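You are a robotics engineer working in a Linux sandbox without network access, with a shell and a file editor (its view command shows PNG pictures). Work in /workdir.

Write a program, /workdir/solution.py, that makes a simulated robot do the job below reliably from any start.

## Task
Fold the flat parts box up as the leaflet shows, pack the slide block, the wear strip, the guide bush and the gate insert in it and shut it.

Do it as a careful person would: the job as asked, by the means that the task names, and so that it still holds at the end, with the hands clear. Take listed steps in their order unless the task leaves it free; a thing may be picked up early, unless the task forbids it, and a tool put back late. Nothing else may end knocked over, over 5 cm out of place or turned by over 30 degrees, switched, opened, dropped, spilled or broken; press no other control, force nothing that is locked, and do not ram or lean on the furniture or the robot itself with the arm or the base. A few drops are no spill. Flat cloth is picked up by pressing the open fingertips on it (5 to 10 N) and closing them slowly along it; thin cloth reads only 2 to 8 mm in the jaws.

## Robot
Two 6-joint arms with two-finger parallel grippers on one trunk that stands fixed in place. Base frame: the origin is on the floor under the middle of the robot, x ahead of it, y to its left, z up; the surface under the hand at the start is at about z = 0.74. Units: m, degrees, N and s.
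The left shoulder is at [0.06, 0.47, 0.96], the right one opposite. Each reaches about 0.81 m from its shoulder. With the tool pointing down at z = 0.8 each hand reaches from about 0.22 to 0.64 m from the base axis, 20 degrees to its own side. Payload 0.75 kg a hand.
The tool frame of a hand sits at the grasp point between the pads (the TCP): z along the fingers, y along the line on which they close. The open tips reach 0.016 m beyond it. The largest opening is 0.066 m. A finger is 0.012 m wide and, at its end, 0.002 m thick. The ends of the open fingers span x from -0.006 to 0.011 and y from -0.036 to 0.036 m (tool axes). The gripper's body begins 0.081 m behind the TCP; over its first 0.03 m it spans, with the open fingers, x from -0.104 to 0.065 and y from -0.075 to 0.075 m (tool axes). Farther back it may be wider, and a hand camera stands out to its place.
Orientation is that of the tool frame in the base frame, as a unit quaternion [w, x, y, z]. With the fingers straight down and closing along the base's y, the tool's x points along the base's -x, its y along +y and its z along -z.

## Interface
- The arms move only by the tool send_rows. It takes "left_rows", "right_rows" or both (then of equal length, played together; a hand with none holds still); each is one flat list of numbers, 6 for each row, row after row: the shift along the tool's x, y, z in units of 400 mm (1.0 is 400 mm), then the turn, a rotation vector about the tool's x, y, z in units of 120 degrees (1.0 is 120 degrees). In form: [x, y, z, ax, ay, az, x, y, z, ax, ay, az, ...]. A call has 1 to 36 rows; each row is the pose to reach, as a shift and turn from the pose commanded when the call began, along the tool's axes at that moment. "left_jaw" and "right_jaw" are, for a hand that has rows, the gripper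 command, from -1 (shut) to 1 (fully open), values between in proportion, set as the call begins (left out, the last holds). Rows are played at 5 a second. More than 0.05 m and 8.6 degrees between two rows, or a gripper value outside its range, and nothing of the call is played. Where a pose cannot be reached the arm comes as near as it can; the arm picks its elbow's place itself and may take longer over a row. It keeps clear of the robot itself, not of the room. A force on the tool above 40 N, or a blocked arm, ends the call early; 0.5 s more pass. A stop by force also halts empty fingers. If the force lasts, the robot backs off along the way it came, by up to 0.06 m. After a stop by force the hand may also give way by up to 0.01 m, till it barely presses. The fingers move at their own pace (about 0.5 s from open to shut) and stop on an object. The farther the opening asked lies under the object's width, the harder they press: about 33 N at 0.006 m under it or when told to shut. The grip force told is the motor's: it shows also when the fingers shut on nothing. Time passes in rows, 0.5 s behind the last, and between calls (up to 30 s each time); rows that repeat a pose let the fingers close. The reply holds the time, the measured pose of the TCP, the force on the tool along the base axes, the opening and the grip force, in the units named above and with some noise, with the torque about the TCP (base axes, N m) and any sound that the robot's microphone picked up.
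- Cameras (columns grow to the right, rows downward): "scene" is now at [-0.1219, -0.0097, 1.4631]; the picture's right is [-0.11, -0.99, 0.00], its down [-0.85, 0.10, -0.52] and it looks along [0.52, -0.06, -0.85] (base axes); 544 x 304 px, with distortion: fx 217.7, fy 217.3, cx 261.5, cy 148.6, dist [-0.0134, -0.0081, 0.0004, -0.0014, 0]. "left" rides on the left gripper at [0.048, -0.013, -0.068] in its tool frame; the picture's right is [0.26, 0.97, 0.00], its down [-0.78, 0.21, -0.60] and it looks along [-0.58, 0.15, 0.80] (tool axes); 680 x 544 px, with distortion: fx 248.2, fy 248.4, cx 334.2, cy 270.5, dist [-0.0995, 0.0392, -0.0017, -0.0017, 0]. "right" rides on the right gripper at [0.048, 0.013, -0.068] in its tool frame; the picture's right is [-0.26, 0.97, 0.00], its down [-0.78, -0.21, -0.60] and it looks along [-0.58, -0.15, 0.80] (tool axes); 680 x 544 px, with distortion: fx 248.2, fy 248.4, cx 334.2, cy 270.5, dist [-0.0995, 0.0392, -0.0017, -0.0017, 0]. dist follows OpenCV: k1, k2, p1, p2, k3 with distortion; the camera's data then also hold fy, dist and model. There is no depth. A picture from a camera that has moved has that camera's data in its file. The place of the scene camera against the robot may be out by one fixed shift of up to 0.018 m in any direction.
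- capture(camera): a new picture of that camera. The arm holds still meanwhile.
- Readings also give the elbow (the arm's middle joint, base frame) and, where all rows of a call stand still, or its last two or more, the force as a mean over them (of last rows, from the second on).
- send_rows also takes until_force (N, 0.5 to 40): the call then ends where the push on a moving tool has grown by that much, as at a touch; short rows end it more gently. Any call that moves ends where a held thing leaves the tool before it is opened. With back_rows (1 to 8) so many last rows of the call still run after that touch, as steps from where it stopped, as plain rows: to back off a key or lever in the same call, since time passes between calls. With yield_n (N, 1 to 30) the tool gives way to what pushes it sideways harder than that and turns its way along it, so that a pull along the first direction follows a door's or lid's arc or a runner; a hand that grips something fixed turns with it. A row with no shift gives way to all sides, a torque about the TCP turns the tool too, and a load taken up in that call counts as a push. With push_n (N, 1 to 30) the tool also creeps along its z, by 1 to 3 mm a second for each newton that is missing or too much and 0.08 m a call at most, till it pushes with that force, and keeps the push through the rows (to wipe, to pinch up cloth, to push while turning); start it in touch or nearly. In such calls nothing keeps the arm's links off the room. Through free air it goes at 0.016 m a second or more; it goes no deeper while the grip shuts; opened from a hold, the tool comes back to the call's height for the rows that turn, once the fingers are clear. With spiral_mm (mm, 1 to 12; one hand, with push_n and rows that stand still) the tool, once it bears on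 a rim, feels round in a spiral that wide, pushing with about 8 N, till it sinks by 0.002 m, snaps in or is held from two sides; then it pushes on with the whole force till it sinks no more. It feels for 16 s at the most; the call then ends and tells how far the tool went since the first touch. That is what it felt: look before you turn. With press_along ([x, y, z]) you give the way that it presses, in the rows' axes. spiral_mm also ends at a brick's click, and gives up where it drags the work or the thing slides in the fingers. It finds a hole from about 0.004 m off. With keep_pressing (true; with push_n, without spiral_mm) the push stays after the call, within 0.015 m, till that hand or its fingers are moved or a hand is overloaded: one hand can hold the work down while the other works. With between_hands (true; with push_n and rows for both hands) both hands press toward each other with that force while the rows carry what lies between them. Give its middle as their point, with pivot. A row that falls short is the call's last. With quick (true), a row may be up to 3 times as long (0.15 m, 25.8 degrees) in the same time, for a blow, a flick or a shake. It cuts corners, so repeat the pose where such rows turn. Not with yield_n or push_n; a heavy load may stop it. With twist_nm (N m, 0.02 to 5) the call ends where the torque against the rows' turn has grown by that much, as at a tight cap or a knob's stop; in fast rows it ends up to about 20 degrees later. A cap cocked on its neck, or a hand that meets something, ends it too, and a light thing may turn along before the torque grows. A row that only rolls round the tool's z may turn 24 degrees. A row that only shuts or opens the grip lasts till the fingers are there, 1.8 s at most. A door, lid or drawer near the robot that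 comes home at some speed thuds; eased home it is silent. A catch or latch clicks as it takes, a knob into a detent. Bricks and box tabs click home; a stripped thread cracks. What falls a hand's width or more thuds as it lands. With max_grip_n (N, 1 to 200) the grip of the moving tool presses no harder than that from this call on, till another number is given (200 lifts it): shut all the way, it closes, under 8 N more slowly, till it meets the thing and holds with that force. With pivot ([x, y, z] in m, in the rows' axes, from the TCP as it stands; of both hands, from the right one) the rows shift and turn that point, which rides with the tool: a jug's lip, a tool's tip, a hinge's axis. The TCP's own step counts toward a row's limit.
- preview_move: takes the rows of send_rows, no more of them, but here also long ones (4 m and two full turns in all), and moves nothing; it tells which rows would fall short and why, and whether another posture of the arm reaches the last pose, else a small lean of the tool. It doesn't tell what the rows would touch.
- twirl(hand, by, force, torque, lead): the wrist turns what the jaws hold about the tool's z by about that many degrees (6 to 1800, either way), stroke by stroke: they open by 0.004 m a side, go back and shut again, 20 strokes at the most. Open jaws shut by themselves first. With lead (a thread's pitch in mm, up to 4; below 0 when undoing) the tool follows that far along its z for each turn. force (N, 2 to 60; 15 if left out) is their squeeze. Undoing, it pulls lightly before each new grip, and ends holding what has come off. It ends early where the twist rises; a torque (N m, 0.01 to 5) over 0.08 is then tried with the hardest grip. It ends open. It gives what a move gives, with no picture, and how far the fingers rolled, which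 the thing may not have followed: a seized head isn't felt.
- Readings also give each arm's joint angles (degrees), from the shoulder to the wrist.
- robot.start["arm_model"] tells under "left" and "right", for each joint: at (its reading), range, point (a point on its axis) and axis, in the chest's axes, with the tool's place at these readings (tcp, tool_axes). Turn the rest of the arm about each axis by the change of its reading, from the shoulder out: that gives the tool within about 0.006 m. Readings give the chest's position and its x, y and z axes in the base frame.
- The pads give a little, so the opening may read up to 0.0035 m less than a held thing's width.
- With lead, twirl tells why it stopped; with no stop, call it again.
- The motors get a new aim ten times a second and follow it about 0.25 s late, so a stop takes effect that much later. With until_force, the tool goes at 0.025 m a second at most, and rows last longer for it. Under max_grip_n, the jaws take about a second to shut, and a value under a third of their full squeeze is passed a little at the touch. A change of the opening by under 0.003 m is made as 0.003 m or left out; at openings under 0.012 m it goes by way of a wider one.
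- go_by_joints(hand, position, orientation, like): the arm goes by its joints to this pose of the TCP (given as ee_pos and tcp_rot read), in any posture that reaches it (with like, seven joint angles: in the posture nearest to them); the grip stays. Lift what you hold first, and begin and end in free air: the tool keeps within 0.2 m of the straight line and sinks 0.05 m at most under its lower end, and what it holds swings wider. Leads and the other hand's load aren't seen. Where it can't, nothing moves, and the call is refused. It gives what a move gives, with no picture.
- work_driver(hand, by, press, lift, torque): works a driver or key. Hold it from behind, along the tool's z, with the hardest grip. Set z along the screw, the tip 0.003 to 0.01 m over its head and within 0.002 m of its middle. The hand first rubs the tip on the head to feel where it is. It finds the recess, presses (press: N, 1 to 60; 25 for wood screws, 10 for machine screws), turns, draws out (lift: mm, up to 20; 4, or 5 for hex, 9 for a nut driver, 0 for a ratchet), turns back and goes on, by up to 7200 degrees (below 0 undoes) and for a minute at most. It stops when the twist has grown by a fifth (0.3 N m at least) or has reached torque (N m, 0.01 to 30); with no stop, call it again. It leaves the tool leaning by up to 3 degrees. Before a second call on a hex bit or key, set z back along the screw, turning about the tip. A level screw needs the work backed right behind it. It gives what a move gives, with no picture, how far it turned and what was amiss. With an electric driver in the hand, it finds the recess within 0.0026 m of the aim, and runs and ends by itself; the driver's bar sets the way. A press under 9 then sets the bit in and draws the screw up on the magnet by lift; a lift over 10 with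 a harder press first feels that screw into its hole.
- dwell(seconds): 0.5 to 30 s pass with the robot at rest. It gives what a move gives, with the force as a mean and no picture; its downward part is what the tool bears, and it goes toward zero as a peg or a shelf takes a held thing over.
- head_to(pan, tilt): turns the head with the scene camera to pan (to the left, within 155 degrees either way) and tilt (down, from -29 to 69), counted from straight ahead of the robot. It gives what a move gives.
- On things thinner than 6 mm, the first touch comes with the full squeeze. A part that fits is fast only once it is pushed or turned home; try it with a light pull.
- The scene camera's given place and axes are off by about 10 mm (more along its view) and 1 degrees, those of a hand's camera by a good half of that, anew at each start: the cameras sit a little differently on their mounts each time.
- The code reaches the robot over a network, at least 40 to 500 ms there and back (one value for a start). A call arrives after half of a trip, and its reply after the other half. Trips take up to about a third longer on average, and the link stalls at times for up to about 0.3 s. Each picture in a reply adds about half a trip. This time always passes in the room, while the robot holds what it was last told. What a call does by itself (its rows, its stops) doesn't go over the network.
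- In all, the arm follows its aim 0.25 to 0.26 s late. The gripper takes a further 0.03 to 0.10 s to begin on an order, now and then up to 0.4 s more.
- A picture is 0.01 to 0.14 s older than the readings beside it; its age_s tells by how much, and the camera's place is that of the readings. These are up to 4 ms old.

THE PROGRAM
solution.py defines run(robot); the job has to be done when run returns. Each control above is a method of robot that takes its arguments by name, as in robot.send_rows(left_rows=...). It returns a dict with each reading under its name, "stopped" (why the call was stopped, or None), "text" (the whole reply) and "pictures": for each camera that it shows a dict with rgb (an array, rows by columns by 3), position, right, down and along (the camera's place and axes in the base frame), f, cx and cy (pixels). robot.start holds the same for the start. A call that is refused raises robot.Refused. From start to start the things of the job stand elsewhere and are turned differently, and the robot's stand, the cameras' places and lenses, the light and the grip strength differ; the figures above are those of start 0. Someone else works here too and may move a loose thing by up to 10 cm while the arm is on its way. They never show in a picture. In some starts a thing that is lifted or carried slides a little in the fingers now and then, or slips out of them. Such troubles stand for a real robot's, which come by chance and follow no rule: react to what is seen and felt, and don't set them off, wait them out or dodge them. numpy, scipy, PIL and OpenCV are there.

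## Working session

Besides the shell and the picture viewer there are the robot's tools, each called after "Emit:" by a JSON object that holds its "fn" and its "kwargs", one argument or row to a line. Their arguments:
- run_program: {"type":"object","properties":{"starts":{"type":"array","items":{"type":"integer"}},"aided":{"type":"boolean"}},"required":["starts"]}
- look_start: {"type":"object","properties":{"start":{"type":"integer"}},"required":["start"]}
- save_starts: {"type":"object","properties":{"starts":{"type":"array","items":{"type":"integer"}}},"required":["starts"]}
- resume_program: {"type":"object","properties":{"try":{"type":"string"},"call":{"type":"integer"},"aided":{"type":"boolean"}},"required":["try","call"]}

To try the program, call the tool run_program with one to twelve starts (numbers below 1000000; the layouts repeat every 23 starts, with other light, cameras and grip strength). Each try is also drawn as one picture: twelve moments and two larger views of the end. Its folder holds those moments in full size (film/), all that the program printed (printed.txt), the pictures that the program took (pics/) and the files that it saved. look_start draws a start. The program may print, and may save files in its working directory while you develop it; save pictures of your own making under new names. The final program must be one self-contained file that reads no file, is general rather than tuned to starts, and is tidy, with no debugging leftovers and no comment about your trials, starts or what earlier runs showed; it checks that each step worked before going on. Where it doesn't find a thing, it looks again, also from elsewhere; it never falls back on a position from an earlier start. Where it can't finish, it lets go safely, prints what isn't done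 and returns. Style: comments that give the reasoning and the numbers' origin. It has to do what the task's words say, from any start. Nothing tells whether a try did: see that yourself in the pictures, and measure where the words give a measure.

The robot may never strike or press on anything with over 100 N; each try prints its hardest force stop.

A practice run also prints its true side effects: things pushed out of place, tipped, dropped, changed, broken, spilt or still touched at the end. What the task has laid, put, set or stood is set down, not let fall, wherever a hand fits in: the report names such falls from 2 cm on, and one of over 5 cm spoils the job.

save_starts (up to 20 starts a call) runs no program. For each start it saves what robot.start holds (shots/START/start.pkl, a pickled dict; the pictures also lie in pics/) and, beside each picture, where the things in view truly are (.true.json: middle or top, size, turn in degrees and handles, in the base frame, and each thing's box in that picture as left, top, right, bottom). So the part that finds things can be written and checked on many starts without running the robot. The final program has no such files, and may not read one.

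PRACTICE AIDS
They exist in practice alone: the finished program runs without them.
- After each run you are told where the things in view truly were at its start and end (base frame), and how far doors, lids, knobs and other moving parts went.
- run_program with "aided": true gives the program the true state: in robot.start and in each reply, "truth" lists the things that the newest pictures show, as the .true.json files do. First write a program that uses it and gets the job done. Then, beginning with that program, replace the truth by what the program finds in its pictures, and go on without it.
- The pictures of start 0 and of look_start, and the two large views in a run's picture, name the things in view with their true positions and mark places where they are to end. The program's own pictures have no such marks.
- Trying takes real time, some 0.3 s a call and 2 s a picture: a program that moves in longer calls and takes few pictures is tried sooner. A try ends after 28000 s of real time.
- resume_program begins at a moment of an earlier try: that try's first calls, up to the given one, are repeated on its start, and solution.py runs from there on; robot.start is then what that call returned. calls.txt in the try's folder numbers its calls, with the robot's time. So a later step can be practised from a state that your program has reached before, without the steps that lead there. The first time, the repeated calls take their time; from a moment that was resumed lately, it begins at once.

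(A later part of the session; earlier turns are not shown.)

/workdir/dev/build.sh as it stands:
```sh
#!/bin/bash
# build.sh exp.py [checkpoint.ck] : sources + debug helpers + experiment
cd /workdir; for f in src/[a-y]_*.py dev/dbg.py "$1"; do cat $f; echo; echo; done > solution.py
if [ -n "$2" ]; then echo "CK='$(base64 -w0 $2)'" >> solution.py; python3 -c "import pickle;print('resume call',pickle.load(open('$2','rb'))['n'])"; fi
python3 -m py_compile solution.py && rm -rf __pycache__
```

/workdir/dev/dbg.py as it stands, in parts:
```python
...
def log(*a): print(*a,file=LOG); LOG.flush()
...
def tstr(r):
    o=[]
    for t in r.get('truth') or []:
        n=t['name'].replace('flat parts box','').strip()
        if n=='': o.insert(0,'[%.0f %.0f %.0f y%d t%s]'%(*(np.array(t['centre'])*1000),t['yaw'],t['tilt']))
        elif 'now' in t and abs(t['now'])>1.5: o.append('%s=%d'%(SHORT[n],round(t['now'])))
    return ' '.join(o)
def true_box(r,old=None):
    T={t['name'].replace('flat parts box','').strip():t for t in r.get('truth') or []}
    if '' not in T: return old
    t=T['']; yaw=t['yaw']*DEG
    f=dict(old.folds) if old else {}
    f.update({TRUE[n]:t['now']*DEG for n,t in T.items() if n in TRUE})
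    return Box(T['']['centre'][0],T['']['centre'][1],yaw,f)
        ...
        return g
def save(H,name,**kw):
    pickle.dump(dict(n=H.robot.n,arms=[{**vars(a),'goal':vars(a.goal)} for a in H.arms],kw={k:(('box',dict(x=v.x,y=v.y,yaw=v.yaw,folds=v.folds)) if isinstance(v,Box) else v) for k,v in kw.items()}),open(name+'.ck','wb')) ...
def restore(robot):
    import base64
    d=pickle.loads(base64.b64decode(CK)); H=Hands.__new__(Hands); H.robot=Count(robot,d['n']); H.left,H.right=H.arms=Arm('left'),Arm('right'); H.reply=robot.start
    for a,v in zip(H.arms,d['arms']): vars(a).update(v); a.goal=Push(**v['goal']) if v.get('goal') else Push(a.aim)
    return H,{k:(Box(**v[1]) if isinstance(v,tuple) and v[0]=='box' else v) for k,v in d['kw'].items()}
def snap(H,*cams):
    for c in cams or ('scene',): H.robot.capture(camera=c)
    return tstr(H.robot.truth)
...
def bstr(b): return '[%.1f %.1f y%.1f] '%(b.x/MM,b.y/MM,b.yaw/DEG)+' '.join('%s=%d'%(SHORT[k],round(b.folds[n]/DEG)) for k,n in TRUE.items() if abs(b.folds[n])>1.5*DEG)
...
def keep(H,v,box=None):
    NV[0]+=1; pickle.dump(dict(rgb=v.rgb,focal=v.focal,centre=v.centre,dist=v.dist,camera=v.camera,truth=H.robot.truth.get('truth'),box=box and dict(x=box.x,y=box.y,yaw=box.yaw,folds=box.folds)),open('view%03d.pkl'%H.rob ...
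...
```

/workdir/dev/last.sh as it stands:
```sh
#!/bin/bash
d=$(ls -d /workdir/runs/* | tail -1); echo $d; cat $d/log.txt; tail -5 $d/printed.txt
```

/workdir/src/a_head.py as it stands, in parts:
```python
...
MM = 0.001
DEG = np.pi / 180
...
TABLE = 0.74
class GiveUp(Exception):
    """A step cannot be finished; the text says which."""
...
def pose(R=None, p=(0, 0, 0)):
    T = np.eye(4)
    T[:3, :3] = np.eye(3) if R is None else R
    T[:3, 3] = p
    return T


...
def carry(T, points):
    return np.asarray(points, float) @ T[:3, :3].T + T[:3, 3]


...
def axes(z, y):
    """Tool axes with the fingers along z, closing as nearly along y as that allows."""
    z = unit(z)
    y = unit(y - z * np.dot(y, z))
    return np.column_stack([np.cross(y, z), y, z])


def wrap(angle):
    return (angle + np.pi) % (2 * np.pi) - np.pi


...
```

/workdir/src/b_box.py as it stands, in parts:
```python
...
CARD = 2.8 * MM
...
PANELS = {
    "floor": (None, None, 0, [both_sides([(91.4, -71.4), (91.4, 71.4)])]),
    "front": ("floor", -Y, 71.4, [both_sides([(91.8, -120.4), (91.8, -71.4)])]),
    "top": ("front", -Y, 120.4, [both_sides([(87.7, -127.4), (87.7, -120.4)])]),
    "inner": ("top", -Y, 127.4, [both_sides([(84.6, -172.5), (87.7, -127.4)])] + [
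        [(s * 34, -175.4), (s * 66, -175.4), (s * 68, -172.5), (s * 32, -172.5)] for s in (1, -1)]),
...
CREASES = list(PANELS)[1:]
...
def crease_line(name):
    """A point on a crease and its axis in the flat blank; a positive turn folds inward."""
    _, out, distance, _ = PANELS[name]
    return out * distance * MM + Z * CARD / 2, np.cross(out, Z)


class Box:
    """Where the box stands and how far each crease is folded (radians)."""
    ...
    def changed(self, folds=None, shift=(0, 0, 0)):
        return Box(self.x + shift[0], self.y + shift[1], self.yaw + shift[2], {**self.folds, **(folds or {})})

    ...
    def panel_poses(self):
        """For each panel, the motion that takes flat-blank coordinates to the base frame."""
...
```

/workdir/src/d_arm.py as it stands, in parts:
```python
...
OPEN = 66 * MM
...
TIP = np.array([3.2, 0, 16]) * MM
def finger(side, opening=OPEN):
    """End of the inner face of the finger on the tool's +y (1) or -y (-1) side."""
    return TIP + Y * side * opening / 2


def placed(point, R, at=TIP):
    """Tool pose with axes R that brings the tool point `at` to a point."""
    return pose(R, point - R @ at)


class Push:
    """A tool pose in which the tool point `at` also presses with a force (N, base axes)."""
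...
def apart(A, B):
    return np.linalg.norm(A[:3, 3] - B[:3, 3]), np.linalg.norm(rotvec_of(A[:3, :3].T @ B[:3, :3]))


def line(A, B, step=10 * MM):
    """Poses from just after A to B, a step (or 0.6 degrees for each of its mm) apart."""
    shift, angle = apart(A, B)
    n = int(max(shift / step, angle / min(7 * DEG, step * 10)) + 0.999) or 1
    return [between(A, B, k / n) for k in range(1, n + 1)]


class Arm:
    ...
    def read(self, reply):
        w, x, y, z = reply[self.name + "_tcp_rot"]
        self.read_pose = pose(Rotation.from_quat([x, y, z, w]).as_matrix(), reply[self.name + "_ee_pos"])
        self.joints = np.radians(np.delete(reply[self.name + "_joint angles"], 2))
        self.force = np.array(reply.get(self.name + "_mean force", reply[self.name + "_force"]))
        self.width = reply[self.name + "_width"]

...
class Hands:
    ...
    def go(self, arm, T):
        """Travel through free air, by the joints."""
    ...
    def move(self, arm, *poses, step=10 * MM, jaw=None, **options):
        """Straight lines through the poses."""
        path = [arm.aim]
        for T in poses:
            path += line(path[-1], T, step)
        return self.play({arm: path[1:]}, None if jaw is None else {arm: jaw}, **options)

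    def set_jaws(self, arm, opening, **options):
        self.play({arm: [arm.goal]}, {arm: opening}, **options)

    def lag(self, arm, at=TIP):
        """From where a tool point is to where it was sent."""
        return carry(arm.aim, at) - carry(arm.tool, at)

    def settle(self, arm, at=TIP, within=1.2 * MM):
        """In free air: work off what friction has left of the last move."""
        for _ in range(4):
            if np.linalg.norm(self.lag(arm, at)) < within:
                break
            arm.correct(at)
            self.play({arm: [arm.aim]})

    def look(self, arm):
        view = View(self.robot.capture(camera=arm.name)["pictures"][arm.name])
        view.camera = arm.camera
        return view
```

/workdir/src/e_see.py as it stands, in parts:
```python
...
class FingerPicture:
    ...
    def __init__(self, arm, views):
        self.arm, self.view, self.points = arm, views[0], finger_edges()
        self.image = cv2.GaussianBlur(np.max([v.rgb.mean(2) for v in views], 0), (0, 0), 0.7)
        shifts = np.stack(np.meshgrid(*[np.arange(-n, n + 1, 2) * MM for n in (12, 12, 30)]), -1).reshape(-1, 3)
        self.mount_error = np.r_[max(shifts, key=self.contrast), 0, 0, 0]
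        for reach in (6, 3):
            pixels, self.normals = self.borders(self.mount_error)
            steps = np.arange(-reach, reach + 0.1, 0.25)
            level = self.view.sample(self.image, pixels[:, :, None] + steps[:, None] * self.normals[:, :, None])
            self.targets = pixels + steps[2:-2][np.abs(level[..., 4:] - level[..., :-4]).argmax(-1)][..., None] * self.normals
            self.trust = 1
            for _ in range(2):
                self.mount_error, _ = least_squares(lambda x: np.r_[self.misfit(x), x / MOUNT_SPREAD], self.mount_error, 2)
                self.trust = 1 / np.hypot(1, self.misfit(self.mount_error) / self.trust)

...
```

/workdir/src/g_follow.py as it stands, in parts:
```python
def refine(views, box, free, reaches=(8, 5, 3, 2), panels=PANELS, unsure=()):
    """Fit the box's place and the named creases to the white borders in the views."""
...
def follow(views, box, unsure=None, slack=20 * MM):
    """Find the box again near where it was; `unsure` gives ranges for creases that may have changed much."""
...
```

```bash
cd /workdir; cp src/h_fold.py dev/old_fold.py; cat > src/h_fold.py <<'E'
# ---------------------------------------------------------------- folding with one hand
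HOVER = 0.11


def raised(T, height):
    return pose(None, Z * height) @ T


def backed(T, distance):
    return T @ pose(None, -Z * distance)


def panel_length(name):
    _, out, distance, pieces = PANELS[name]
    return (max(np.dot(corner, out[:2]) for corner in pieces[0]) - distance) * MM


class Fork:
    """One finger pins the card beside a crease while the other works on the panel beyond it.

    The blank weighs too little to stay put against a crease, so something must hold it down."""

    def __init__(self, hands, arm, box, name, along, inset):
        self.hands, self.arm, self.inset = hands, arm, inset
        parent = box.panel_poses()[PANELS[name][0]]
        point, axis = crease_line(name)
        self.out = parent[:3, :3] @ PANELS[name][1]
        self.pin = carry(parent, point + np.abs(axis) * along + Z * CARD / 2) - self.out * inset
        self.flat = -CARD / OPEN   # the tilt with one finger on the card and one on the table
        self.ease, self.side = max((min(arm.ease(self.goal(tilt, OPEN, side=side).T) for tilt in np.radians([0, 20, 44])), side)
                                   for side in (1, -1))

    def goal(self, tilt, opening, press=0, other=0, side=None):
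        """The line of the jaws rises by tilt; the pinning finger presses with `press`, the other with `other`."""
        side = side or self.side
        R = axes(self.out * np.sin(tilt) - Z * np.cos(tilt), side * (self.out * np.cos(tilt) + Z * np.sin(tilt)))
        heel = 2 * MM * (tilt > 0)   # a tilted fingertip stands on the outer edge of its 2 mm end
        at = finger(-side, opening + 2 * heel)
        centre = at + (finger(side, opening) - at) * other / max(press + other, 1)
        return Push(placed(self.pin - self.out * heel, R, at), -Z * (press + other), centre)

    def play(self, goals, opening=None, **options):
        return self.hands.play({self.arm: goals}, None if opening is None else {self.arm: opening}, **options)

    def land(self, press, opening=OPEN):
        T = self.goal(self.flat, opening).T
        self.hands.move(self.arm, raised(T, 50 * MM), step=25 * MM, jaw=opening)
        self.hands.move(self.arm, raised(T, 6 * MM), step=15 * MM)
        self.hands.settle(self.arm)
        return self.play([T, self.goal(self.flat, opening, press / 2, 2), self.goal(self.flat, opening, press, 3)])

    def prise(self, span, squeeze, press, tilt):
        """Squeeze the panel's edge toward the pin and tilt the hand: friction takes the edge along."""
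        if not self.play([self.goal(self.flat, span, press, 3)] * 2, span - 9 * MM, max_grip_n=squeeze):
            return False
        span = self.arm.width
        return self.play([self.goal(t, span, press * (1 - 0.3 * t)) for t in np.linspace(self.flat, tilt, 7)[1:]])

    def lower(self, tilt, press):
        """Let the panel go and put the free finger back on the table."""
        return self.play([self.goal(t, OPEN, press) for t in np.linspace(tilt, self.flat, 7)], OPEN)

    def leave(self):
        """Open the jaws with the pinning finger kept in place, so that the panel springs back unhindered."""
        arm = self.arm
        now = carry(arm.aim, finger(-self.side, arm.width))
        T = placed(now + Z * 2 * MM, arm.aim[:3, :3], finger(-self.side))
        self.hands.move(arm, T, step=12 * MM, jaw=OPEN, max_grip_n=200)
        self.hands.move(arm, raised(backed(T, 25 * MM), 25 * MM), raised(self.goal(0, OPEN).T, HOVER), step=20 * MM)


def pump(hands, arm, box, name, along):
    angle, length = box.folds[name], panel_length(name)
    reach = length * np.cos(angle) + CARD / 2 * np.sin(angle)
    fork = Fork(hands, arm, box, name, along, min(OPEN - 3.5 * MM - reach, 20 * MM))
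    span = fork.inset + reach
    (fork.land(18) and fork.prise(span, 10, 18, 36 * DEG) and fork.lower(36 * DEG, 10)
     and fork.prise(span - 2 * MM, 6, 13, 42 * DEG))
    log('   pump stop', hands.reply['stopped'], arm.force)  #DBG
    fork.leave()


def blend(a, b, share):
    """A box part of the way from one state to another."""
    return a.changed({n: a.folds[n] + share * (b.folds[n] - a.folds[n]) for n in CREASES},
                     share * np.array([b.x - a.x, b.y - a.y, wrap(b.yaw - a.yaw)]))


def springs_back_to(deepest):
    return 0.6 * max(deepest - 15 * DEG, 0)


class Grip:
    """A panel held by its faces. Turning it presses its parent onto the table, which gives the counter-force."""

    def __init__(self, hands, arm, name, tips, inward, states):
        """The fingers point along `inward` and end at `tips`, both given in the flat blank."""
        self.hands, self.arm, self.name = hands, arm, name
        self.ease = -np.inf
        for side in (1, -1):
            seat = placed(tips, axes(inward, side * Z))
            ease = min(arm.ease(box.panel_poses()[name] @ seat) for box in states)
            if ease > self.ease:
                self.ease, self.seat = ease, seat

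    def tool(self, box):
        return box.panel_poses()[self.name] @ self.seat

    def take(self, box, opening):
        self.box, T = box, self.tool(box)
        self.hands.move(self.arm, raised(backed(T, 35 * MM), 20 * MM), step=25 * MM, jaw=opening, max_grip_n=200)
        self.hands.move(self.arm, backed(T, 30 * MM), T)
        self.hands.settle(self.arm)
        self.hands.set_jaws(self.arm, 0)
        log('   grip width %.1f' % (self.arm.width / MM), self.arm.force, self.hands.lag(self.arm) / MM)  #DBG

    def bring(self, box, press=0, step=10 * MM):
        n = max(len(line(self.tool(self.box), self.tool(box), step)), int(abs(box.folds[self.name] - self.box.folds[self.name]) / (6 * DEG)))
        path = [Push(self.tool(blend(self.box, box, k / n)), -Z * press) for k in range(1, n + 1)]
        self.box = box
        return self.hands.play({self.arm: path})

    def bend(self, angle, press=3):
        return self.bring(self.box.changed({self.name: angle}), press)

    def release(self, opening=OPEN):
        T = self.tool(self.box)
        self.hands.play({self.arm: [T] * 2}, {self.arm: opening})
        self.hands.move(self.arm, backed(T, 40 * MM), raised(backed(T, 40 * MM), 35 * MM), step=20 * MM)


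def edge_grip(hands, arm, name, along, states):
    point, axis = crease_line(name)
    out = PANELS[name][1]
    return Grip(hands, arm, name, point + np.abs(axis) * along + out * (panel_length(name) - 22 * MM), -out, states)


def ear_grip(hands, arm, name, states):
    up = PANELS[PANELS[name][0]][1]
    return Grip(hands, arm, name, crease_line(name)[0] + PANELS[name][1] * 34 * MM + up * 126 * MM, -up, states)
E
cat > /tmp/exp.py <<'E'
def see(H,a,box,unsure=None,slack=20*MM):
    H.set_jaws(a,OPEN,max_grip_n=200); v=H.look(a); keep(H,v,box)
    b=follow([v],box,unsure,slack)
    log('seen',bstr(b),'fit %.2f'%b.fit,'| true',tstr(H.robot.truth))
    t=true_box(H.robot.truth,box)
    if b.fit<.75 or any(abs(t.folds[n]-b.folds[n])>8*DEG for n in CREASES):
        b=refine([v],t.changed(shift=OFF),[n for n in CREASES if abs(t.folds[n])>2*DEG],reaches=(12,8,5,3,2)); log('  CHEAT',bstr(b),'fit %.2f'%b.fit)
    return b
OFF=(-.007,.001,0)
def hover(H,a,box,name,along):
    T=raised(Fork(H,a,box,name,along,13*MM).goal(0,OPEN).T,HOVER)
    if apart(a.aim,T)[0]>.02 or apart(a.aim,T)[1]>.1: H.go(a,T)
def raise_panel(H,a,box,name,along):
    for i in range(5):
        hover(H,a,box,name,along)
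        box=see(H,a,box,{name:(box.folds[name]-6*DEG,60*DEG)} if i else None)
        if box.folds[name]>24*DEG: return box
        pump(H,a,box,name,along)
    raise GiveUp(name)
def run(robot):
    H,kw=restore(robot); box=kw['box']; a=H.right
    P1=Box(.35,-.29,-66*DEG)
    for name in ('right side','left side'):
        box=raise_panel(H,a,box,name,0); save(H,'pumped_'+name[0],box=box)
        g0=box.changed({name:box.folds[name]+27*DEG}); up=box.changed({name:90*DEG}); there=Box(P1.x,P1.y,P1.yaw,up.folds) if name=='right side' else up
        g=edge_grip(H,a,name,0,[g0,up,there,there.changed({name:135*DEG})]); log('ease',g.ease/DEG)
        g.take(g0,OPEN); log(snap(H,'right'))
        g.bend(90*DEG,0); log(snap(H,'right'),a.force)
        if name=='right side': g.bring(there,step=15*MM); log(snap(H,'right'),a.force)
        g.bend(138*DEG); log(snap(H,'right'),a.force,H.lag(a)/MM)
        g.bend(74*DEG,0); g.release()
        box=g.box; hover(H,a,box,name,0); box=see(H,a,box,{name:(30*DEG,90*DEG)})
    save(H,'sides',box=box)
E
dev/build.sh /tmp/exp.py runs/016_start0/cal.ck
```

```text
resume call 59
```

Emit:
{"fn": "resume_program", "kwargs": {
  "try": "016_start0",
  "call": 59,
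  "aided": true
}}

```text
start 0: the program crashed; ended at 239 s after 94 calls; force stops 0; side effects: none; picture: runs/025_start0/film.png
truly, at the start (base frame, m): flat parts box middle [0.352, -0.146, 0.741], turned -98.0 degrees; slide block middle [0.473, 0.059, 0.761], turned 160.0 degrees; flat parts box inside top [0.354, -0.146, 0.743], turned -98.0 degrees; wear strip middle [0.417, 0.172, 0.76], turned 160.0 degrees; guide bush middle [0.387, 0.091, 0.761], turned 160.0 degrees; gate insert middle [0.503, 0.14, 0.76], turned 160.0 degrees; flat parts box right side middle [0.336, -0.261, 0.741], turned to 0.0 degrees (shut 90.0, open 0.0); flat parts box back wall middle [0.448, -0.159, 0.741], turned to -0.0 degrees (shut 90.0, open 0.0); flat parts box right back ear middle [0.431, -0.274, 0.741], turned to 0.0 degrees (shut 90.0, open 0.0); flat parts box front wall middle [0.257, -0.132, 0.741], turned to -0.0 degrees (shut 90.0, open 0.0); flat parts box right front ear middle [0.239, -0.247, 0.741], turned to -0.0 degrees (shut 90.0, open 0.0); grey kit board middle [0.449, 0.123, 0.746], turned 160.0 degrees; flat parts box wall top middle [0.23, -0.128, 0.741], turned to -0.0 degrees (shut 90.0, open 0.0); flat parts box left side middle [0.369, -0.031, 0.741], turned to 0.0 degrees (shut 90.0, open 0.0); flat parts box lid middle [0.538, -0.172, 0.741], turned to 0.0 degrees (shut 90.0, open 0.0); flat parts box right lid wing middle [0.526, -0.277, 0.741], turned to 0.0 degrees (shut 90.0, open 0.0)
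truly, at the end (base frame, m): flat parts box middle [0.357, -0.289, 0.741], turned -66.0 degrees; slide block middle [0.473, 0.059, 0.761], turned 160.0 degrees; flat parts box inside top [0.359, -0.289, 0.743], turned -66.0 degrees; wear strip middle [0.417, 0.172, 0.76], turned 160.0 degrees; guide bush middle [0.387, 0.091, 0.761], turned 160.0 degrees; gate insert middle [0.503, 0.14, 0.76], turned 160.0 degrees; flat parts box left side middle [0.31, -0.183, 0.742], turned to 0.3 degrees (shut 90.0, open 0.0); flat parts box left back ear middle [0.398, -0.145, 0.742], turned to 0.1 degrees (shut 90.0, open 0.0); flat parts box left front ear middle [0.221, -0.222, 0.742], turned to 0.1 degrees (shut 90.0, open 0.0); flat parts box back wall middle [0.445, -0.251, 0.741], turned to 0.0 degrees (shut 90.0, open 0.0); flat parts box front wall middle [0.269, -0.328, 0.742], turned to 0.0 degrees (shut 90.0, open 0.0); flat parts box wall top middle [0.243, -0.339, 0.742], turned to -0.0 degrees (shut 90.0, open 0.0); flat parts box left lid wing middle [0.489, -0.116, 0.742], turned to 0.1 degrees (shut 90.0, open 0.0); flat parts box inner wall middle [0.218, -0.35, 0.742], turned to -0.0 degrees (shut 90.0, open 0.0); flat parts box right side middle [0.397, -0.38, 0.765], turned to 71.2 degrees (shut 90.0, open 0.0); flat parts box lid middle [0.529, -0.214, 0.742], turned to 0.0 degrees (shut 90.0, open 0.0)
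truly, parts that move: flat parts box right side turns from 90 (shut) to 0 (open) degrees: 0 at the start, 0 to 137.8 on the way, 71.2 at the end; flat parts box back wall turns from 90 (shut) to 0 (open) degrees: -0 at the start, -0 to 0.1 on the way, 0 at the end; flat parts box right back ear turns from 90 (shut) to 0 (open) degrees: 0 at the start, -2.9 to 0.1 on the way, -1 at the end; flat parts box front wall turns from 90 (shut) to 0 (open) degrees: -0 at the start, -0 to 0.3 on the way, 0 at the end; flat parts box right front ear turns from 90 (shut) to 0 (open) degrees: -0 at the start, -2.9 to -0 on the way, -1 at the end; flat parts box wall top turns from 90 (shut) to 0 (open) degrees: -0 at the start, -0 to -0 on the way, -0 at the end; flat parts box left side turns from 90 (shut) to 0 (open) degrees: 0 at the start, 0 to 0.5 on the way, 0.3 at the end; flat parts box lid turns from 90 (shut) to 0 (open) degrees: 0 at the start, -0.1 to 0 on the way, 0 at the end
Traceback (most recent call last):
  File "solution.py", line 1082, in run
    box=raise_panel(H,a,box,name,0); save(H,'pumped_'+name[0],box=box)
  File "solution.py", line 1077, in raise_panel
    raise GiveUp(name)
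<run_path>.GiveUp: left side
```

```bash
cd /workdir; dev/last.sh
```

```text
/workdir/runs/025_start0
seen [344.9 -144.3 y-98.1]  fit 0.97 | true [352 -146 741 y-98 t0]
   pump stop None [-5.  -9.4 15.4]
seen [344.8 -145.6 y-98.1] RS=34 fit 1.00 | true [352 -147 741 y-98 t0] RS=33
CHECKPOINT pumped_r 74 t=116
ease 15.77367738418737
   grip width 3.8 [ 3.9  2.5 -2.4] [-0.8 -3.3 -4.1]
[357 -130 741 y-99 t0] RS=48
[357 -130 741 y-99 t0] RS=82 [-7.6 -3.2 18.2]
[357 -271 741 y-66 t0] RS=79 [-6.   3.2 16.5]
[361 -283 741 y-67 t0] RS=138 RBE=-3 RFE=-3 [-2.1  2.9 21.3] [ -2.3 -15.   -6.4]
seen [356.8 -288.9 y-66.9] RS=72 fit 0.99 | true [363 -289 741 y-67 t0] RS=72
seen [355.6 -289.0 y-66.9] RS=73 fit 0.95 | true [363 -289 741 y-67 t0] RS=72
   pump stop None [ 1.2  3.1 12.6]
seen [355.1 -288.4 y-66.7] RS=74 LS=-2 fit 0.95 | true [362 -289 742 y-67 t0] RS=72
   pump stop None [ 1.3  4.2 13.6]
seen [354.1 -286.8 y-66.5] RS=74 LS=-2 fit 0.95 | true [361 -288 741 y-67 t0] RS=72
   pump stop None [ 0.5  3.1 12.7]
seen [352.8 -287.1 y-66.4] RS=75 LS=-2 fit 0.96 | true [360 -288 741 y-67 t0] RS=71
   pump stop None [ 2.6  3.7 13.6]
seen [350.7 -287.3 y-66.2] RS=75 fit 0.96 | true [358 -288 741 y-66 t0] RS=71
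   pump stop None [ 4.2  5.8 11.9]
  File "solution.py", line 1082, in run
    box=raise_panel(H,a,box,name,0); save(H,'pumped_'+name[0],box=box)
  File "solution.py", line 1077, in raise_panel
    raise GiveUp(name)
<run_path>.GiveUp: left side
```

```bash
cd /workdir; cat dev/mont.py; sed -n 95,115p runs/025_start0/calls.txt | cut -c1-260; ls runs/025_start0/pics | tr '\n' ' '
```

```text
import sys
from PIL import Image, ImageDraw
# mont.py out cols scale rot files...
out,cols,sc,rot=sys.argv[1],int(sys.argv[2]),float(sys.argv[3]),int(sys.argv[4])
ims=[]
for f in sys.argv[5:]:
    im=Image.open(f).convert('RGB')
    if rot and 'scene' not in f and 'film' not in f: im=im.rotate(rot)
    im=im.resize((int(im.width*sc),int(im.height*sc)),Image.LANCZOS)
    ImageDraw.Draw(im).text((3,3),f.split('/')[-1],fill=(255,0,0))
    ims.append(im)
w=max(i.width for i in ims);h=max(i.height for i in ims)
W=Image.new('RGB',(w*cols,h*((len(ims)+cols-1)//cols)))
for k,i in enumerate(ims): W.paste(i,((k%cols)*w,(k//cols)*h))
W.save(out)
95 145.9 s capture
96 148.0 s send_rows
97 149.3 s send_rows
98 150.7 s send_rows
99 151.9 s send_rows
100 154.3 s send_rows
101 156.6 s send_rows
102 157.8 s send_rows
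103 159.8 s send_rows
104 161.2 s send_rows
105 163.8 s send_rows
106 164.7 s send_rows
107 165.0 s capture
108 167.4 s send_rows
109 168.7 s send_rows
110 170.1 s send_rows
111 171.3 s send_rows
112 173.2 s send_rows
113 175.4 s send_rows
114 176.6 s send_rows
115 178.5 s send_rows
080_right.json 080_right.png 095_right.json 095_right.png 102_right.json 102_right.png 104_right.json 104_right.png 107_right.json 107_right.png 109_right.json 109_right.png 116_right.json 116_right.png 119_right.json 119_right.png 134_right.json 134_right.png 148_right.json 148_right.png 161_right.json 161_right.png 175_right.json 175_right.png 
```

View /workdir/runs/025_start0/film.png

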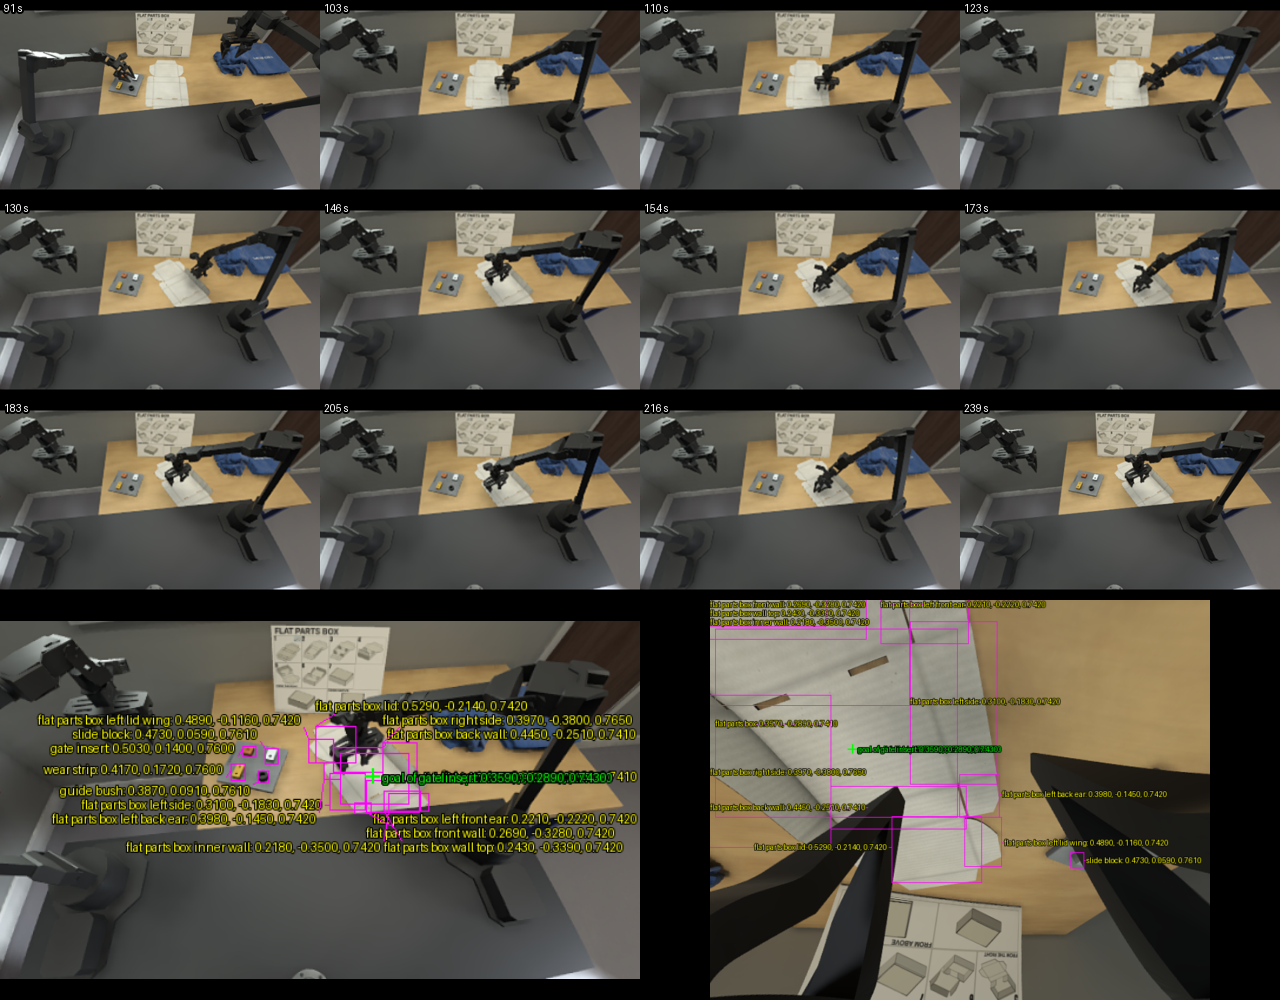

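```bash
cd /workdir; python3 - <<'E'
s=open('src/h_fold.py').read()
s=s.replace("""        if not self.play([self.goal(self.flat, span, press, 3)] * 2, span - 9 * MM, max_grip_n=squeeze):
            return False
        span = self.arm.width
        return self.play([self.goal(t, span, press * (1 - 0.3 * t)) for t in np.linspace(self.flat, tilt, 7)[1:]])
""","""        tips(self, 'landed')  #DBG
        if not self.play([self.goal(self.flat, span, press, 3)] * 2, span - 9 * MM, max_grip_n=squeeze):
            return False
        tips(self, 'squeezed (span %.1f)' % (span / MM))  #DBG
        span = self.arm.width
        done = self.play([self.goal(t, span, press * (1 - 0.3 * t)) for t in np.linspace(self.flat, tilt, 7)[1:]])
        tips(self, 'tilted')  #DBG
        return done
""")
open('src/h_fold.py','w').write(s)
s=open('dev/dbg.py').read()
s+='''
PICS=[False]
def tips(f,what):
    a=f.arm; o=[]
    for sd in (-f.side,f.side):
        p=carry(a.tool,finger(sd,a.width))-f.pin; o.append('(%.1f %.1f)'%((p@f.out-f.inset)/MM,(p[2]+CARD)/MM))
    log('     ',what,'A',o[0],'B',o[1],'w %.1f g %.1f'%(a.width/MM,f.hands.reply[a.name+'_grasp_force']),a.force,(snap(f.hands,a.name),f.hands.robot.n) if PICS[0] else '')
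OFF=[-.006,.001,0]
def see(H,a,box,unsure=None,slack=20*MM):
    H.set_jaws(a,OPEN,max_grip_n=200); v=H.look(a); keep(H,v,box)
    b=follow([v],box,unsure,slack)
    log('seen',bstr(b),'fit %.2f'%b.fit,'| true',tstr(H.robot.truth))
    t=true_box(H.robot.truth,box)
    if b.fit<.75 or any(abs(t.folds[n]-b.folds[n])>8*DEG for n in CREASES):
        b=refine([v],t.changed(shift=OFF),[n for n in CREASES if abs(t.folds[n])>2*DEG],reaches=(12,8,5,3,2)); log('  CHEAT',bstr(b),'fit %.2f'%b.fit)
    save(H,'%03d'%H.robot.n,box=b,quiet=True)
    return b
'''
s=s.replace("def save(H,name,**kw):","def save(H,name,quiet=False,**kw):").replace("log('CHECKPOINT',name,H.robot.n,'t=%.0f'%H.reply['time'])","log('  ck',H.robot.n) if quiet else log('CHECKPOINT',name,H.robot.n,'t=%.0f'%H.reply['time'])")
open('dev/dbg.py','w').write(s)
s=open('/tmp/exp.py').read()
s=s[s.index('def hover'):]
s=s.replace("box=raise_panel(H,a,box,name,0); save(H,'pumped_'+name[0],box=box)","if name=='left side': PICS[0]=True; box=raise_panel(H,a,box,name,0)")
s=s.replace("range(5)","range(2)")
open('/tmp/exp.py','w').write(s)
E
dev/build.sh /tmp/exp.py runs/025_start0/pumped_r.ck
```

```text
resume call 74
```

Emit:
{"fn": "resume_program", "kwargs": {
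  "try": "025_start0",
  "call": 74,
  "aided": true
}}

```text
start 0: the program crashed; ended at 134 s after 15 calls; force stops 0; side effects: none; picture: runs/026_start0/film.png
truly, at the start (base frame, m): flat parts box middle [0.352, -0.146, 0.741], turned -98.0 degrees; slide block middle [0.473, 0.059, 0.761], turned 160.0 degrees; flat parts box inside top [0.354, -0.146, 0.743], turned -98.0 degrees; wear strip middle [0.417, 0.172, 0.76], turned 160.0 degrees; guide bush middle [0.387, 0.091, 0.761], turned 160.0 degrees; gate insert middle [0.503, 0.14, 0.76], turned 160.0 degrees; flat parts box right side middle [0.336, -0.261, 0.741], turned to 0.0 degrees (shut 90.0, open 0.0); flat parts box back wall middle [0.448, -0.159, 0.741], turned to -0.0 degrees (shut 90.0, open 0.0); flat parts box right back ear middle [0.431, -0.274, 0.741], turned to 0.0 degrees (shut 90.0, open 0.0); flat parts box front wall middle [0.257, -0.132, 0.741], turned to -0.0 degrees (shut 90.0, open 0.0); flat parts box right front ear middle [0.239, -0.247, 0.741], turned to -0.0 degrees (shut 90.0, open 0.0); grey kit board middle [0.449, 0.123, 0.746], turned 160.0 degrees; flat parts box wall top middle [0.23, -0.128, 0.741], turned to -0.0 degrees (shut 90.0, open 0.0); flat parts box left side middle [0.369, -0.031, 0.741], turned to 0.0 degrees (shut 90.0, open 0.0); flat parts box lid middle [0.538, -0.172, 0.741], turned to 0.0 degrees (shut 90.0, open 0.0); flat parts box right lid wing middle [0.526, -0.277, 0.741], turned to 0.0 degrees (shut 90.0, open 0.0)
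truly, at the end (base frame, m): flat parts box middle [0.336, -0.239, 0.742], turned -69.0 degrees; slide block middle [0.473, 0.059, 0.761], turned 160.0 degrees; flat parts box inside top [0.337, -0.238, 0.743], turned -69.0 degrees; wear strip middle [0.417, 0.172, 0.76], turned 160.0 degrees; guide bush middle [0.387, 0.091, 0.761], turned 160.0 degrees; gate insert middle [0.503, 0.14, 0.76], turned 160.0 degrees; flat parts box right side middle [0.376, -0.345, 0.753], turned to 27.9 degrees (shut 90.0, open 0.0); flat parts box right back ear middle [0.466, -0.31, 0.753], turned to 0.1 degrees (shut 90.0, open 0.0); flat parts box right front ear middle [0.285, -0.38, 0.753], turned to 0.0 degrees (shut 90.0, open 0.0); flat parts box back wall middle [0.426, -0.204, 0.742], turned to -0.0 degrees (shut 90.0, open 0.0); flat parts box front wall middle [0.246, -0.274, 0.742], turned to 0.0 degrees (shut 90.0, open 0.0); flat parts box wall top middle [0.22, -0.284, 0.742], turned to -0.0 degrees (shut 90.0, open 0.0); flat parts box right lid wing middle [0.551, -0.269, 0.742], turned to 0.2 degrees (shut 90.0, open 0.0); flat parts box inner wall middle [0.194, -0.293, 0.742], turned to -0.0 degrees (shut 90.0, open 0.0); flat parts box lid middle [0.511, -0.172, 0.741], turned to 0.0 degrees (shut 90.0, open 0.0); flat parts box left side middle [0.294, -0.131, 0.742], turned to 0.1 degrees (shut 90.0, open 0.0)
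truly, parts that move: flat parts box right side turns from 90 (shut) to 0 (open) degrees: 0 at the start, 0 to 70.8 on the way, 27.9 at the end; flat parts box back wall turns from 90 (shut) to 0 (open) degrees: -0 at the start, -0 to 0.1 on the way, -0 at the end; flat parts box right back ear turns from 90 (shut) to 0 (open) degrees: 0 at the start, 0 to 0.1 on the way, 0.1 at the end; flat parts box front wall turns from 90 (shut) to 0 (open) degrees: -0 at the start, -0 to 0.2 on the way, 0 at the end; flat parts box right front ear turns from 90 (shut) to 0 (open) degrees: -0 at the start, -0 to -0 on the way, 0 at the end; flat parts box wall top turns from 90 (shut) to 0 (open) degrees: -0 at the start, -0 to -0 on the way, -0 at the end; flat parts box left side turns from 90 (shut) to 0 (open) degrees: 0 at the start, 0 to 0.3 on the way, 0.1 at the end; flat parts box lid turns from 90 (shut) to 0 (open) degrees: 0 at the start, -0.1 to 0 on the way, 0 at the end
Traceback (most recent call last):
  File "solution.py", line 1101, in run
    g.bend(74*DEG,0); g.release()
    ~~~~~~^^^^^^^^^^
  File "solution.py", line 982, in bend
    return self.bring(self.box.changed({self.name: angle}), press)
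           ~~~~~~~~~~^^^^^^^^^^^^^^^^^^^^^^^^^^^^^^^^^^^^^^^^^^^^^
  File "solution.py", line 979, in bring
    return self.hands.play({self.arm: path})
           ~~~~~~~~~~~~~~~^^^^^^^^^^^^^^^^^^
  File "solution.py", line 514, in play
    self.take(self.robot.send_rows(**call))
              ~~~~~~~~~~~~~~~~~~~~^^^^^^^^
  File "solution.py", line 1026, in g
    r=f(**kw); s.n+=1
Refused: row 1 steps farther than a row can; nothing moved
```

```bash
cd /workdir; dev/last.sh | head -40
```

```text
/workdir/runs/026_start0
ease 15.77367738418737
   grip width 3.8 [-1.3  0.1 -2.6] [-0.9  0.3 -2.1]
[358 -126 741 y-99 t0] RS=39
[362 -117 741 y-100 t0] RS=42 [-5.8 -7.   7.3]
[341 -259 741 y-66 t0] RS=40 [-7.2 -1.9  1.9]
[336 -239 742 y-69 t0] RS=28 [-1.2 -0.6 -0.2] [0. 0. 0.]
    return self._answer()
           ~~~~~~~~~~~~^^
Refused: row 1 steps farther than a row can; nothing moved
```

```bash
cd /workdir; ls runs/026_start0/pics/*.png; python3 dev/mont.py /tmp/a.png 3 0.75 0 runs/026_start0/pics/08[0-9]_right.png runs/025_start0/pics/080_right.png runs/025_start0/pics/08[1-6]_right.png; tail -15 runs/026_start0/calls.txt; ls runs/025_start0/pics/*.png | head -20
```

```text
runs/026_start0/pics/096_right.png
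runs/026_start0/pics/105_right.png
runs/026_start0/pics/107_right.png
runs/026_start0/pics/110_right.png
runs/026_start0/pics/112_right.png
74 116.4 s capture
75 118.5 s send_rows
76 120.5 s send_rows
77 121.5 s send_rows
78 122.4 s send_rows
79 123.4 s send_rows
80 124.3 s send_rows
81 125.7 s send_rows
82 126.0 s capture
83 127.9 s send_rows
84 128.1 s capture
85 131.1 s send_rows
86 131.3 s capture
87 133.5 s send_rows
88 133.8 s capture
runs/025_start0/pics/080_right.png
runs/025_start0/pics/095_right.png
runs/025_start0/pics/102_right.png
runs/025_start0/pics/104_right.png
runs/025_start0/pics/107_right.png
runs/025_start0/pics/109_right.png
runs/025_start0/pics/116_right.png
runs/025_start0/pics/119_right.png
runs/025_start0/pics/134_right.png
runs/025_start0/pics/148_right.png
runs/025_start0/pics/161_right.png
runs/025_start0/pics/175_right.pngTraceback (most recent call last):
  File "/workdir/dev/mont.py", line 7, in <module>
    im=Image.open(f).convert('RGB')
       ~~~~~~~~~~^^^
    fp = builtins.open(filename, "rb")
FileNotFoundError: [Errno 2] No such file or directory: 'runs/026_start0/pics/08[0-9]_right.png'
```

View /tmp/a.png

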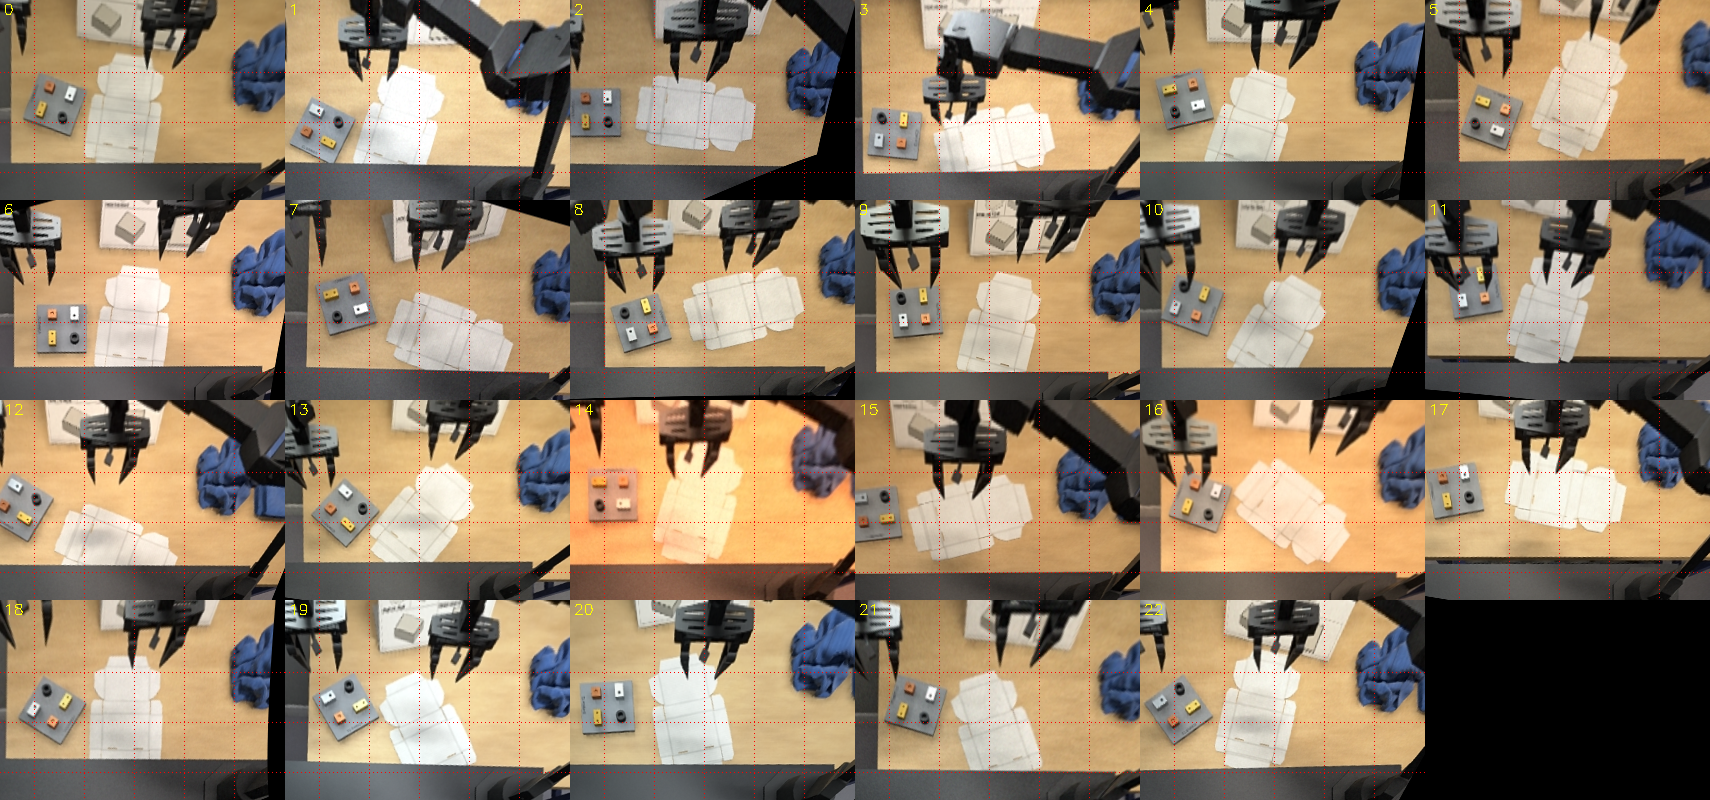

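```bash
cd /workdir; rm /tmp/a.png; python3 dev/mont.py /tmp/a.png 3 0.7 0 runs/025_start0/pics/{102,104,109}_right.png runs/026_start0/pics/{105,107,112}_right.png
```

```text
(no output)
```

View /tmp/a.png

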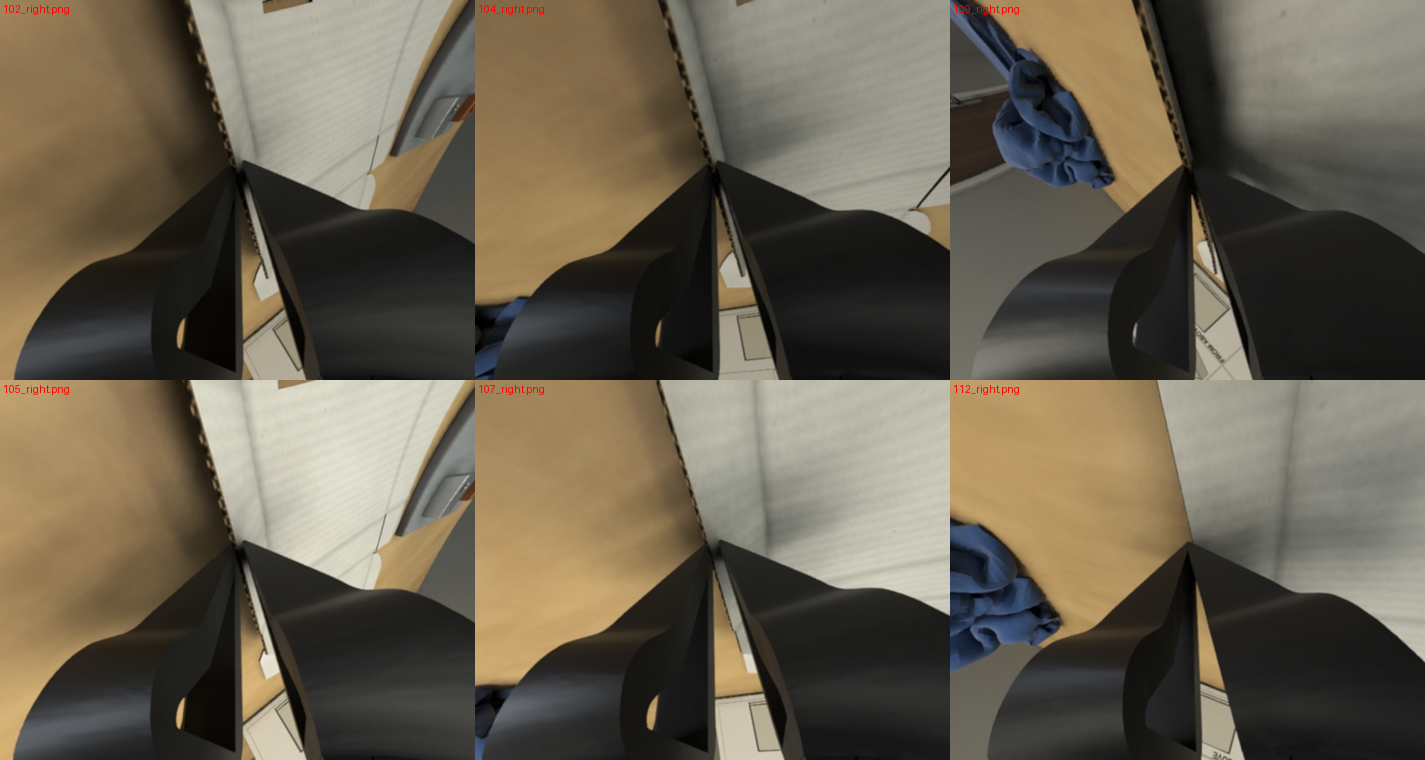

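```bash
cd /workdir; python3 - <<'E'
s=open('src/h_fold.py').read()
a=s.index("    def take(self, box, opening):"); b=s.index("    def bring(")
s=s[:a]+'''    def take(self, box, opening, T=None):
        self.box, T = box, self.tool(box) if T is None else T
        self.hands.move(self.arm, raised(backed(T, 35 * MM), 20 * MM), step=25 * MM, jaw=opening, max_grip_n=200)
        self.hands.move(self.arm, backed(T, 30 * MM))
        self.hands.settle(self.arm)
        self.hands.move(self.arm, T)
        self.hands.set_jaws(self.arm, 0)
        log('   grip width %.1f' % (self.arm.width / MM), self.arm.force, self.hands.lag(self.arm) / MM)  #DBG

    def scoop(self, box, angle):
        """Take a panel that stands flatter than the hand can lean: the squeeze brings it up to `angle`."""
        length, rest = panel_length(self.name), box.folds[self.name]
        point, out = crease_line(self.name)[0], PANELS[self.name][1]
        along = self.seat[:3, 3] + self.seat[:3, :3] @ TIP - point
        along -= out * np.dot(along, out)
        crossing = carry(box.panel_poses()[self.name], point + along + out * (length - 11 * MM))
        T = placed(crossing, self.tool(box.changed({self.name: angle}))[:3, :3], TIP - Z * 10 * MM)
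        T = backed(T, max(TABLE + 3 * MM + 15 * MM * np.cos(angle) - carry(T, TIP)[2], 0) / np.sin(angle))
        self.take(box.changed({self.name: angle}), 30 * MM, T)
        # The crease lies on the table, so the fingertips' height tells how deep the grip is.
        tips = carry(self.arm.tool, TIP)
        reach = (tips[2] - TABLE - CARD / 2) / np.sin(angle)
        self.seat = placed(point + along + out * reach, self.seat[:3, :3])
        self.box = self.box.changed(shift=(tips - carry(self.tool(self.box), TIP)) * [1, 1, 0])
        log('   tips at r=%.1f' % (reach / MM), bstr(self.box))  #DBG

'''+s[b:]
s=s.replace('''        path = [Push(self.tool(blend(self.box, box, k / n)), -Z * press) for k in range(1, n + 1)]''','''        path = [Push(self.tool(blend(self.box, box, k / n)), -Z * press) for k in range(n + 1)]''')
open('src/h_fold.py','w').write(s)
s=open('/tmp/exp.py').read()
s=s.replace("g.take(g0,OPEN)","g.scoop(box,g0.folds[name])")
s=s.replace("if name=='right side': g.bring(there,step=15*MM)","if name=='right side': g.bring(there,2,step=15*MM)").replace("g.bend(90*DEG,0)","g.bend(90*DEG,2)")
open('/tmp/exp.py','w').write(s)
E
dev/build.sh /tmp/exp.py runs/025_start0/pumped_r.ck
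```

```text
resume call 74
```

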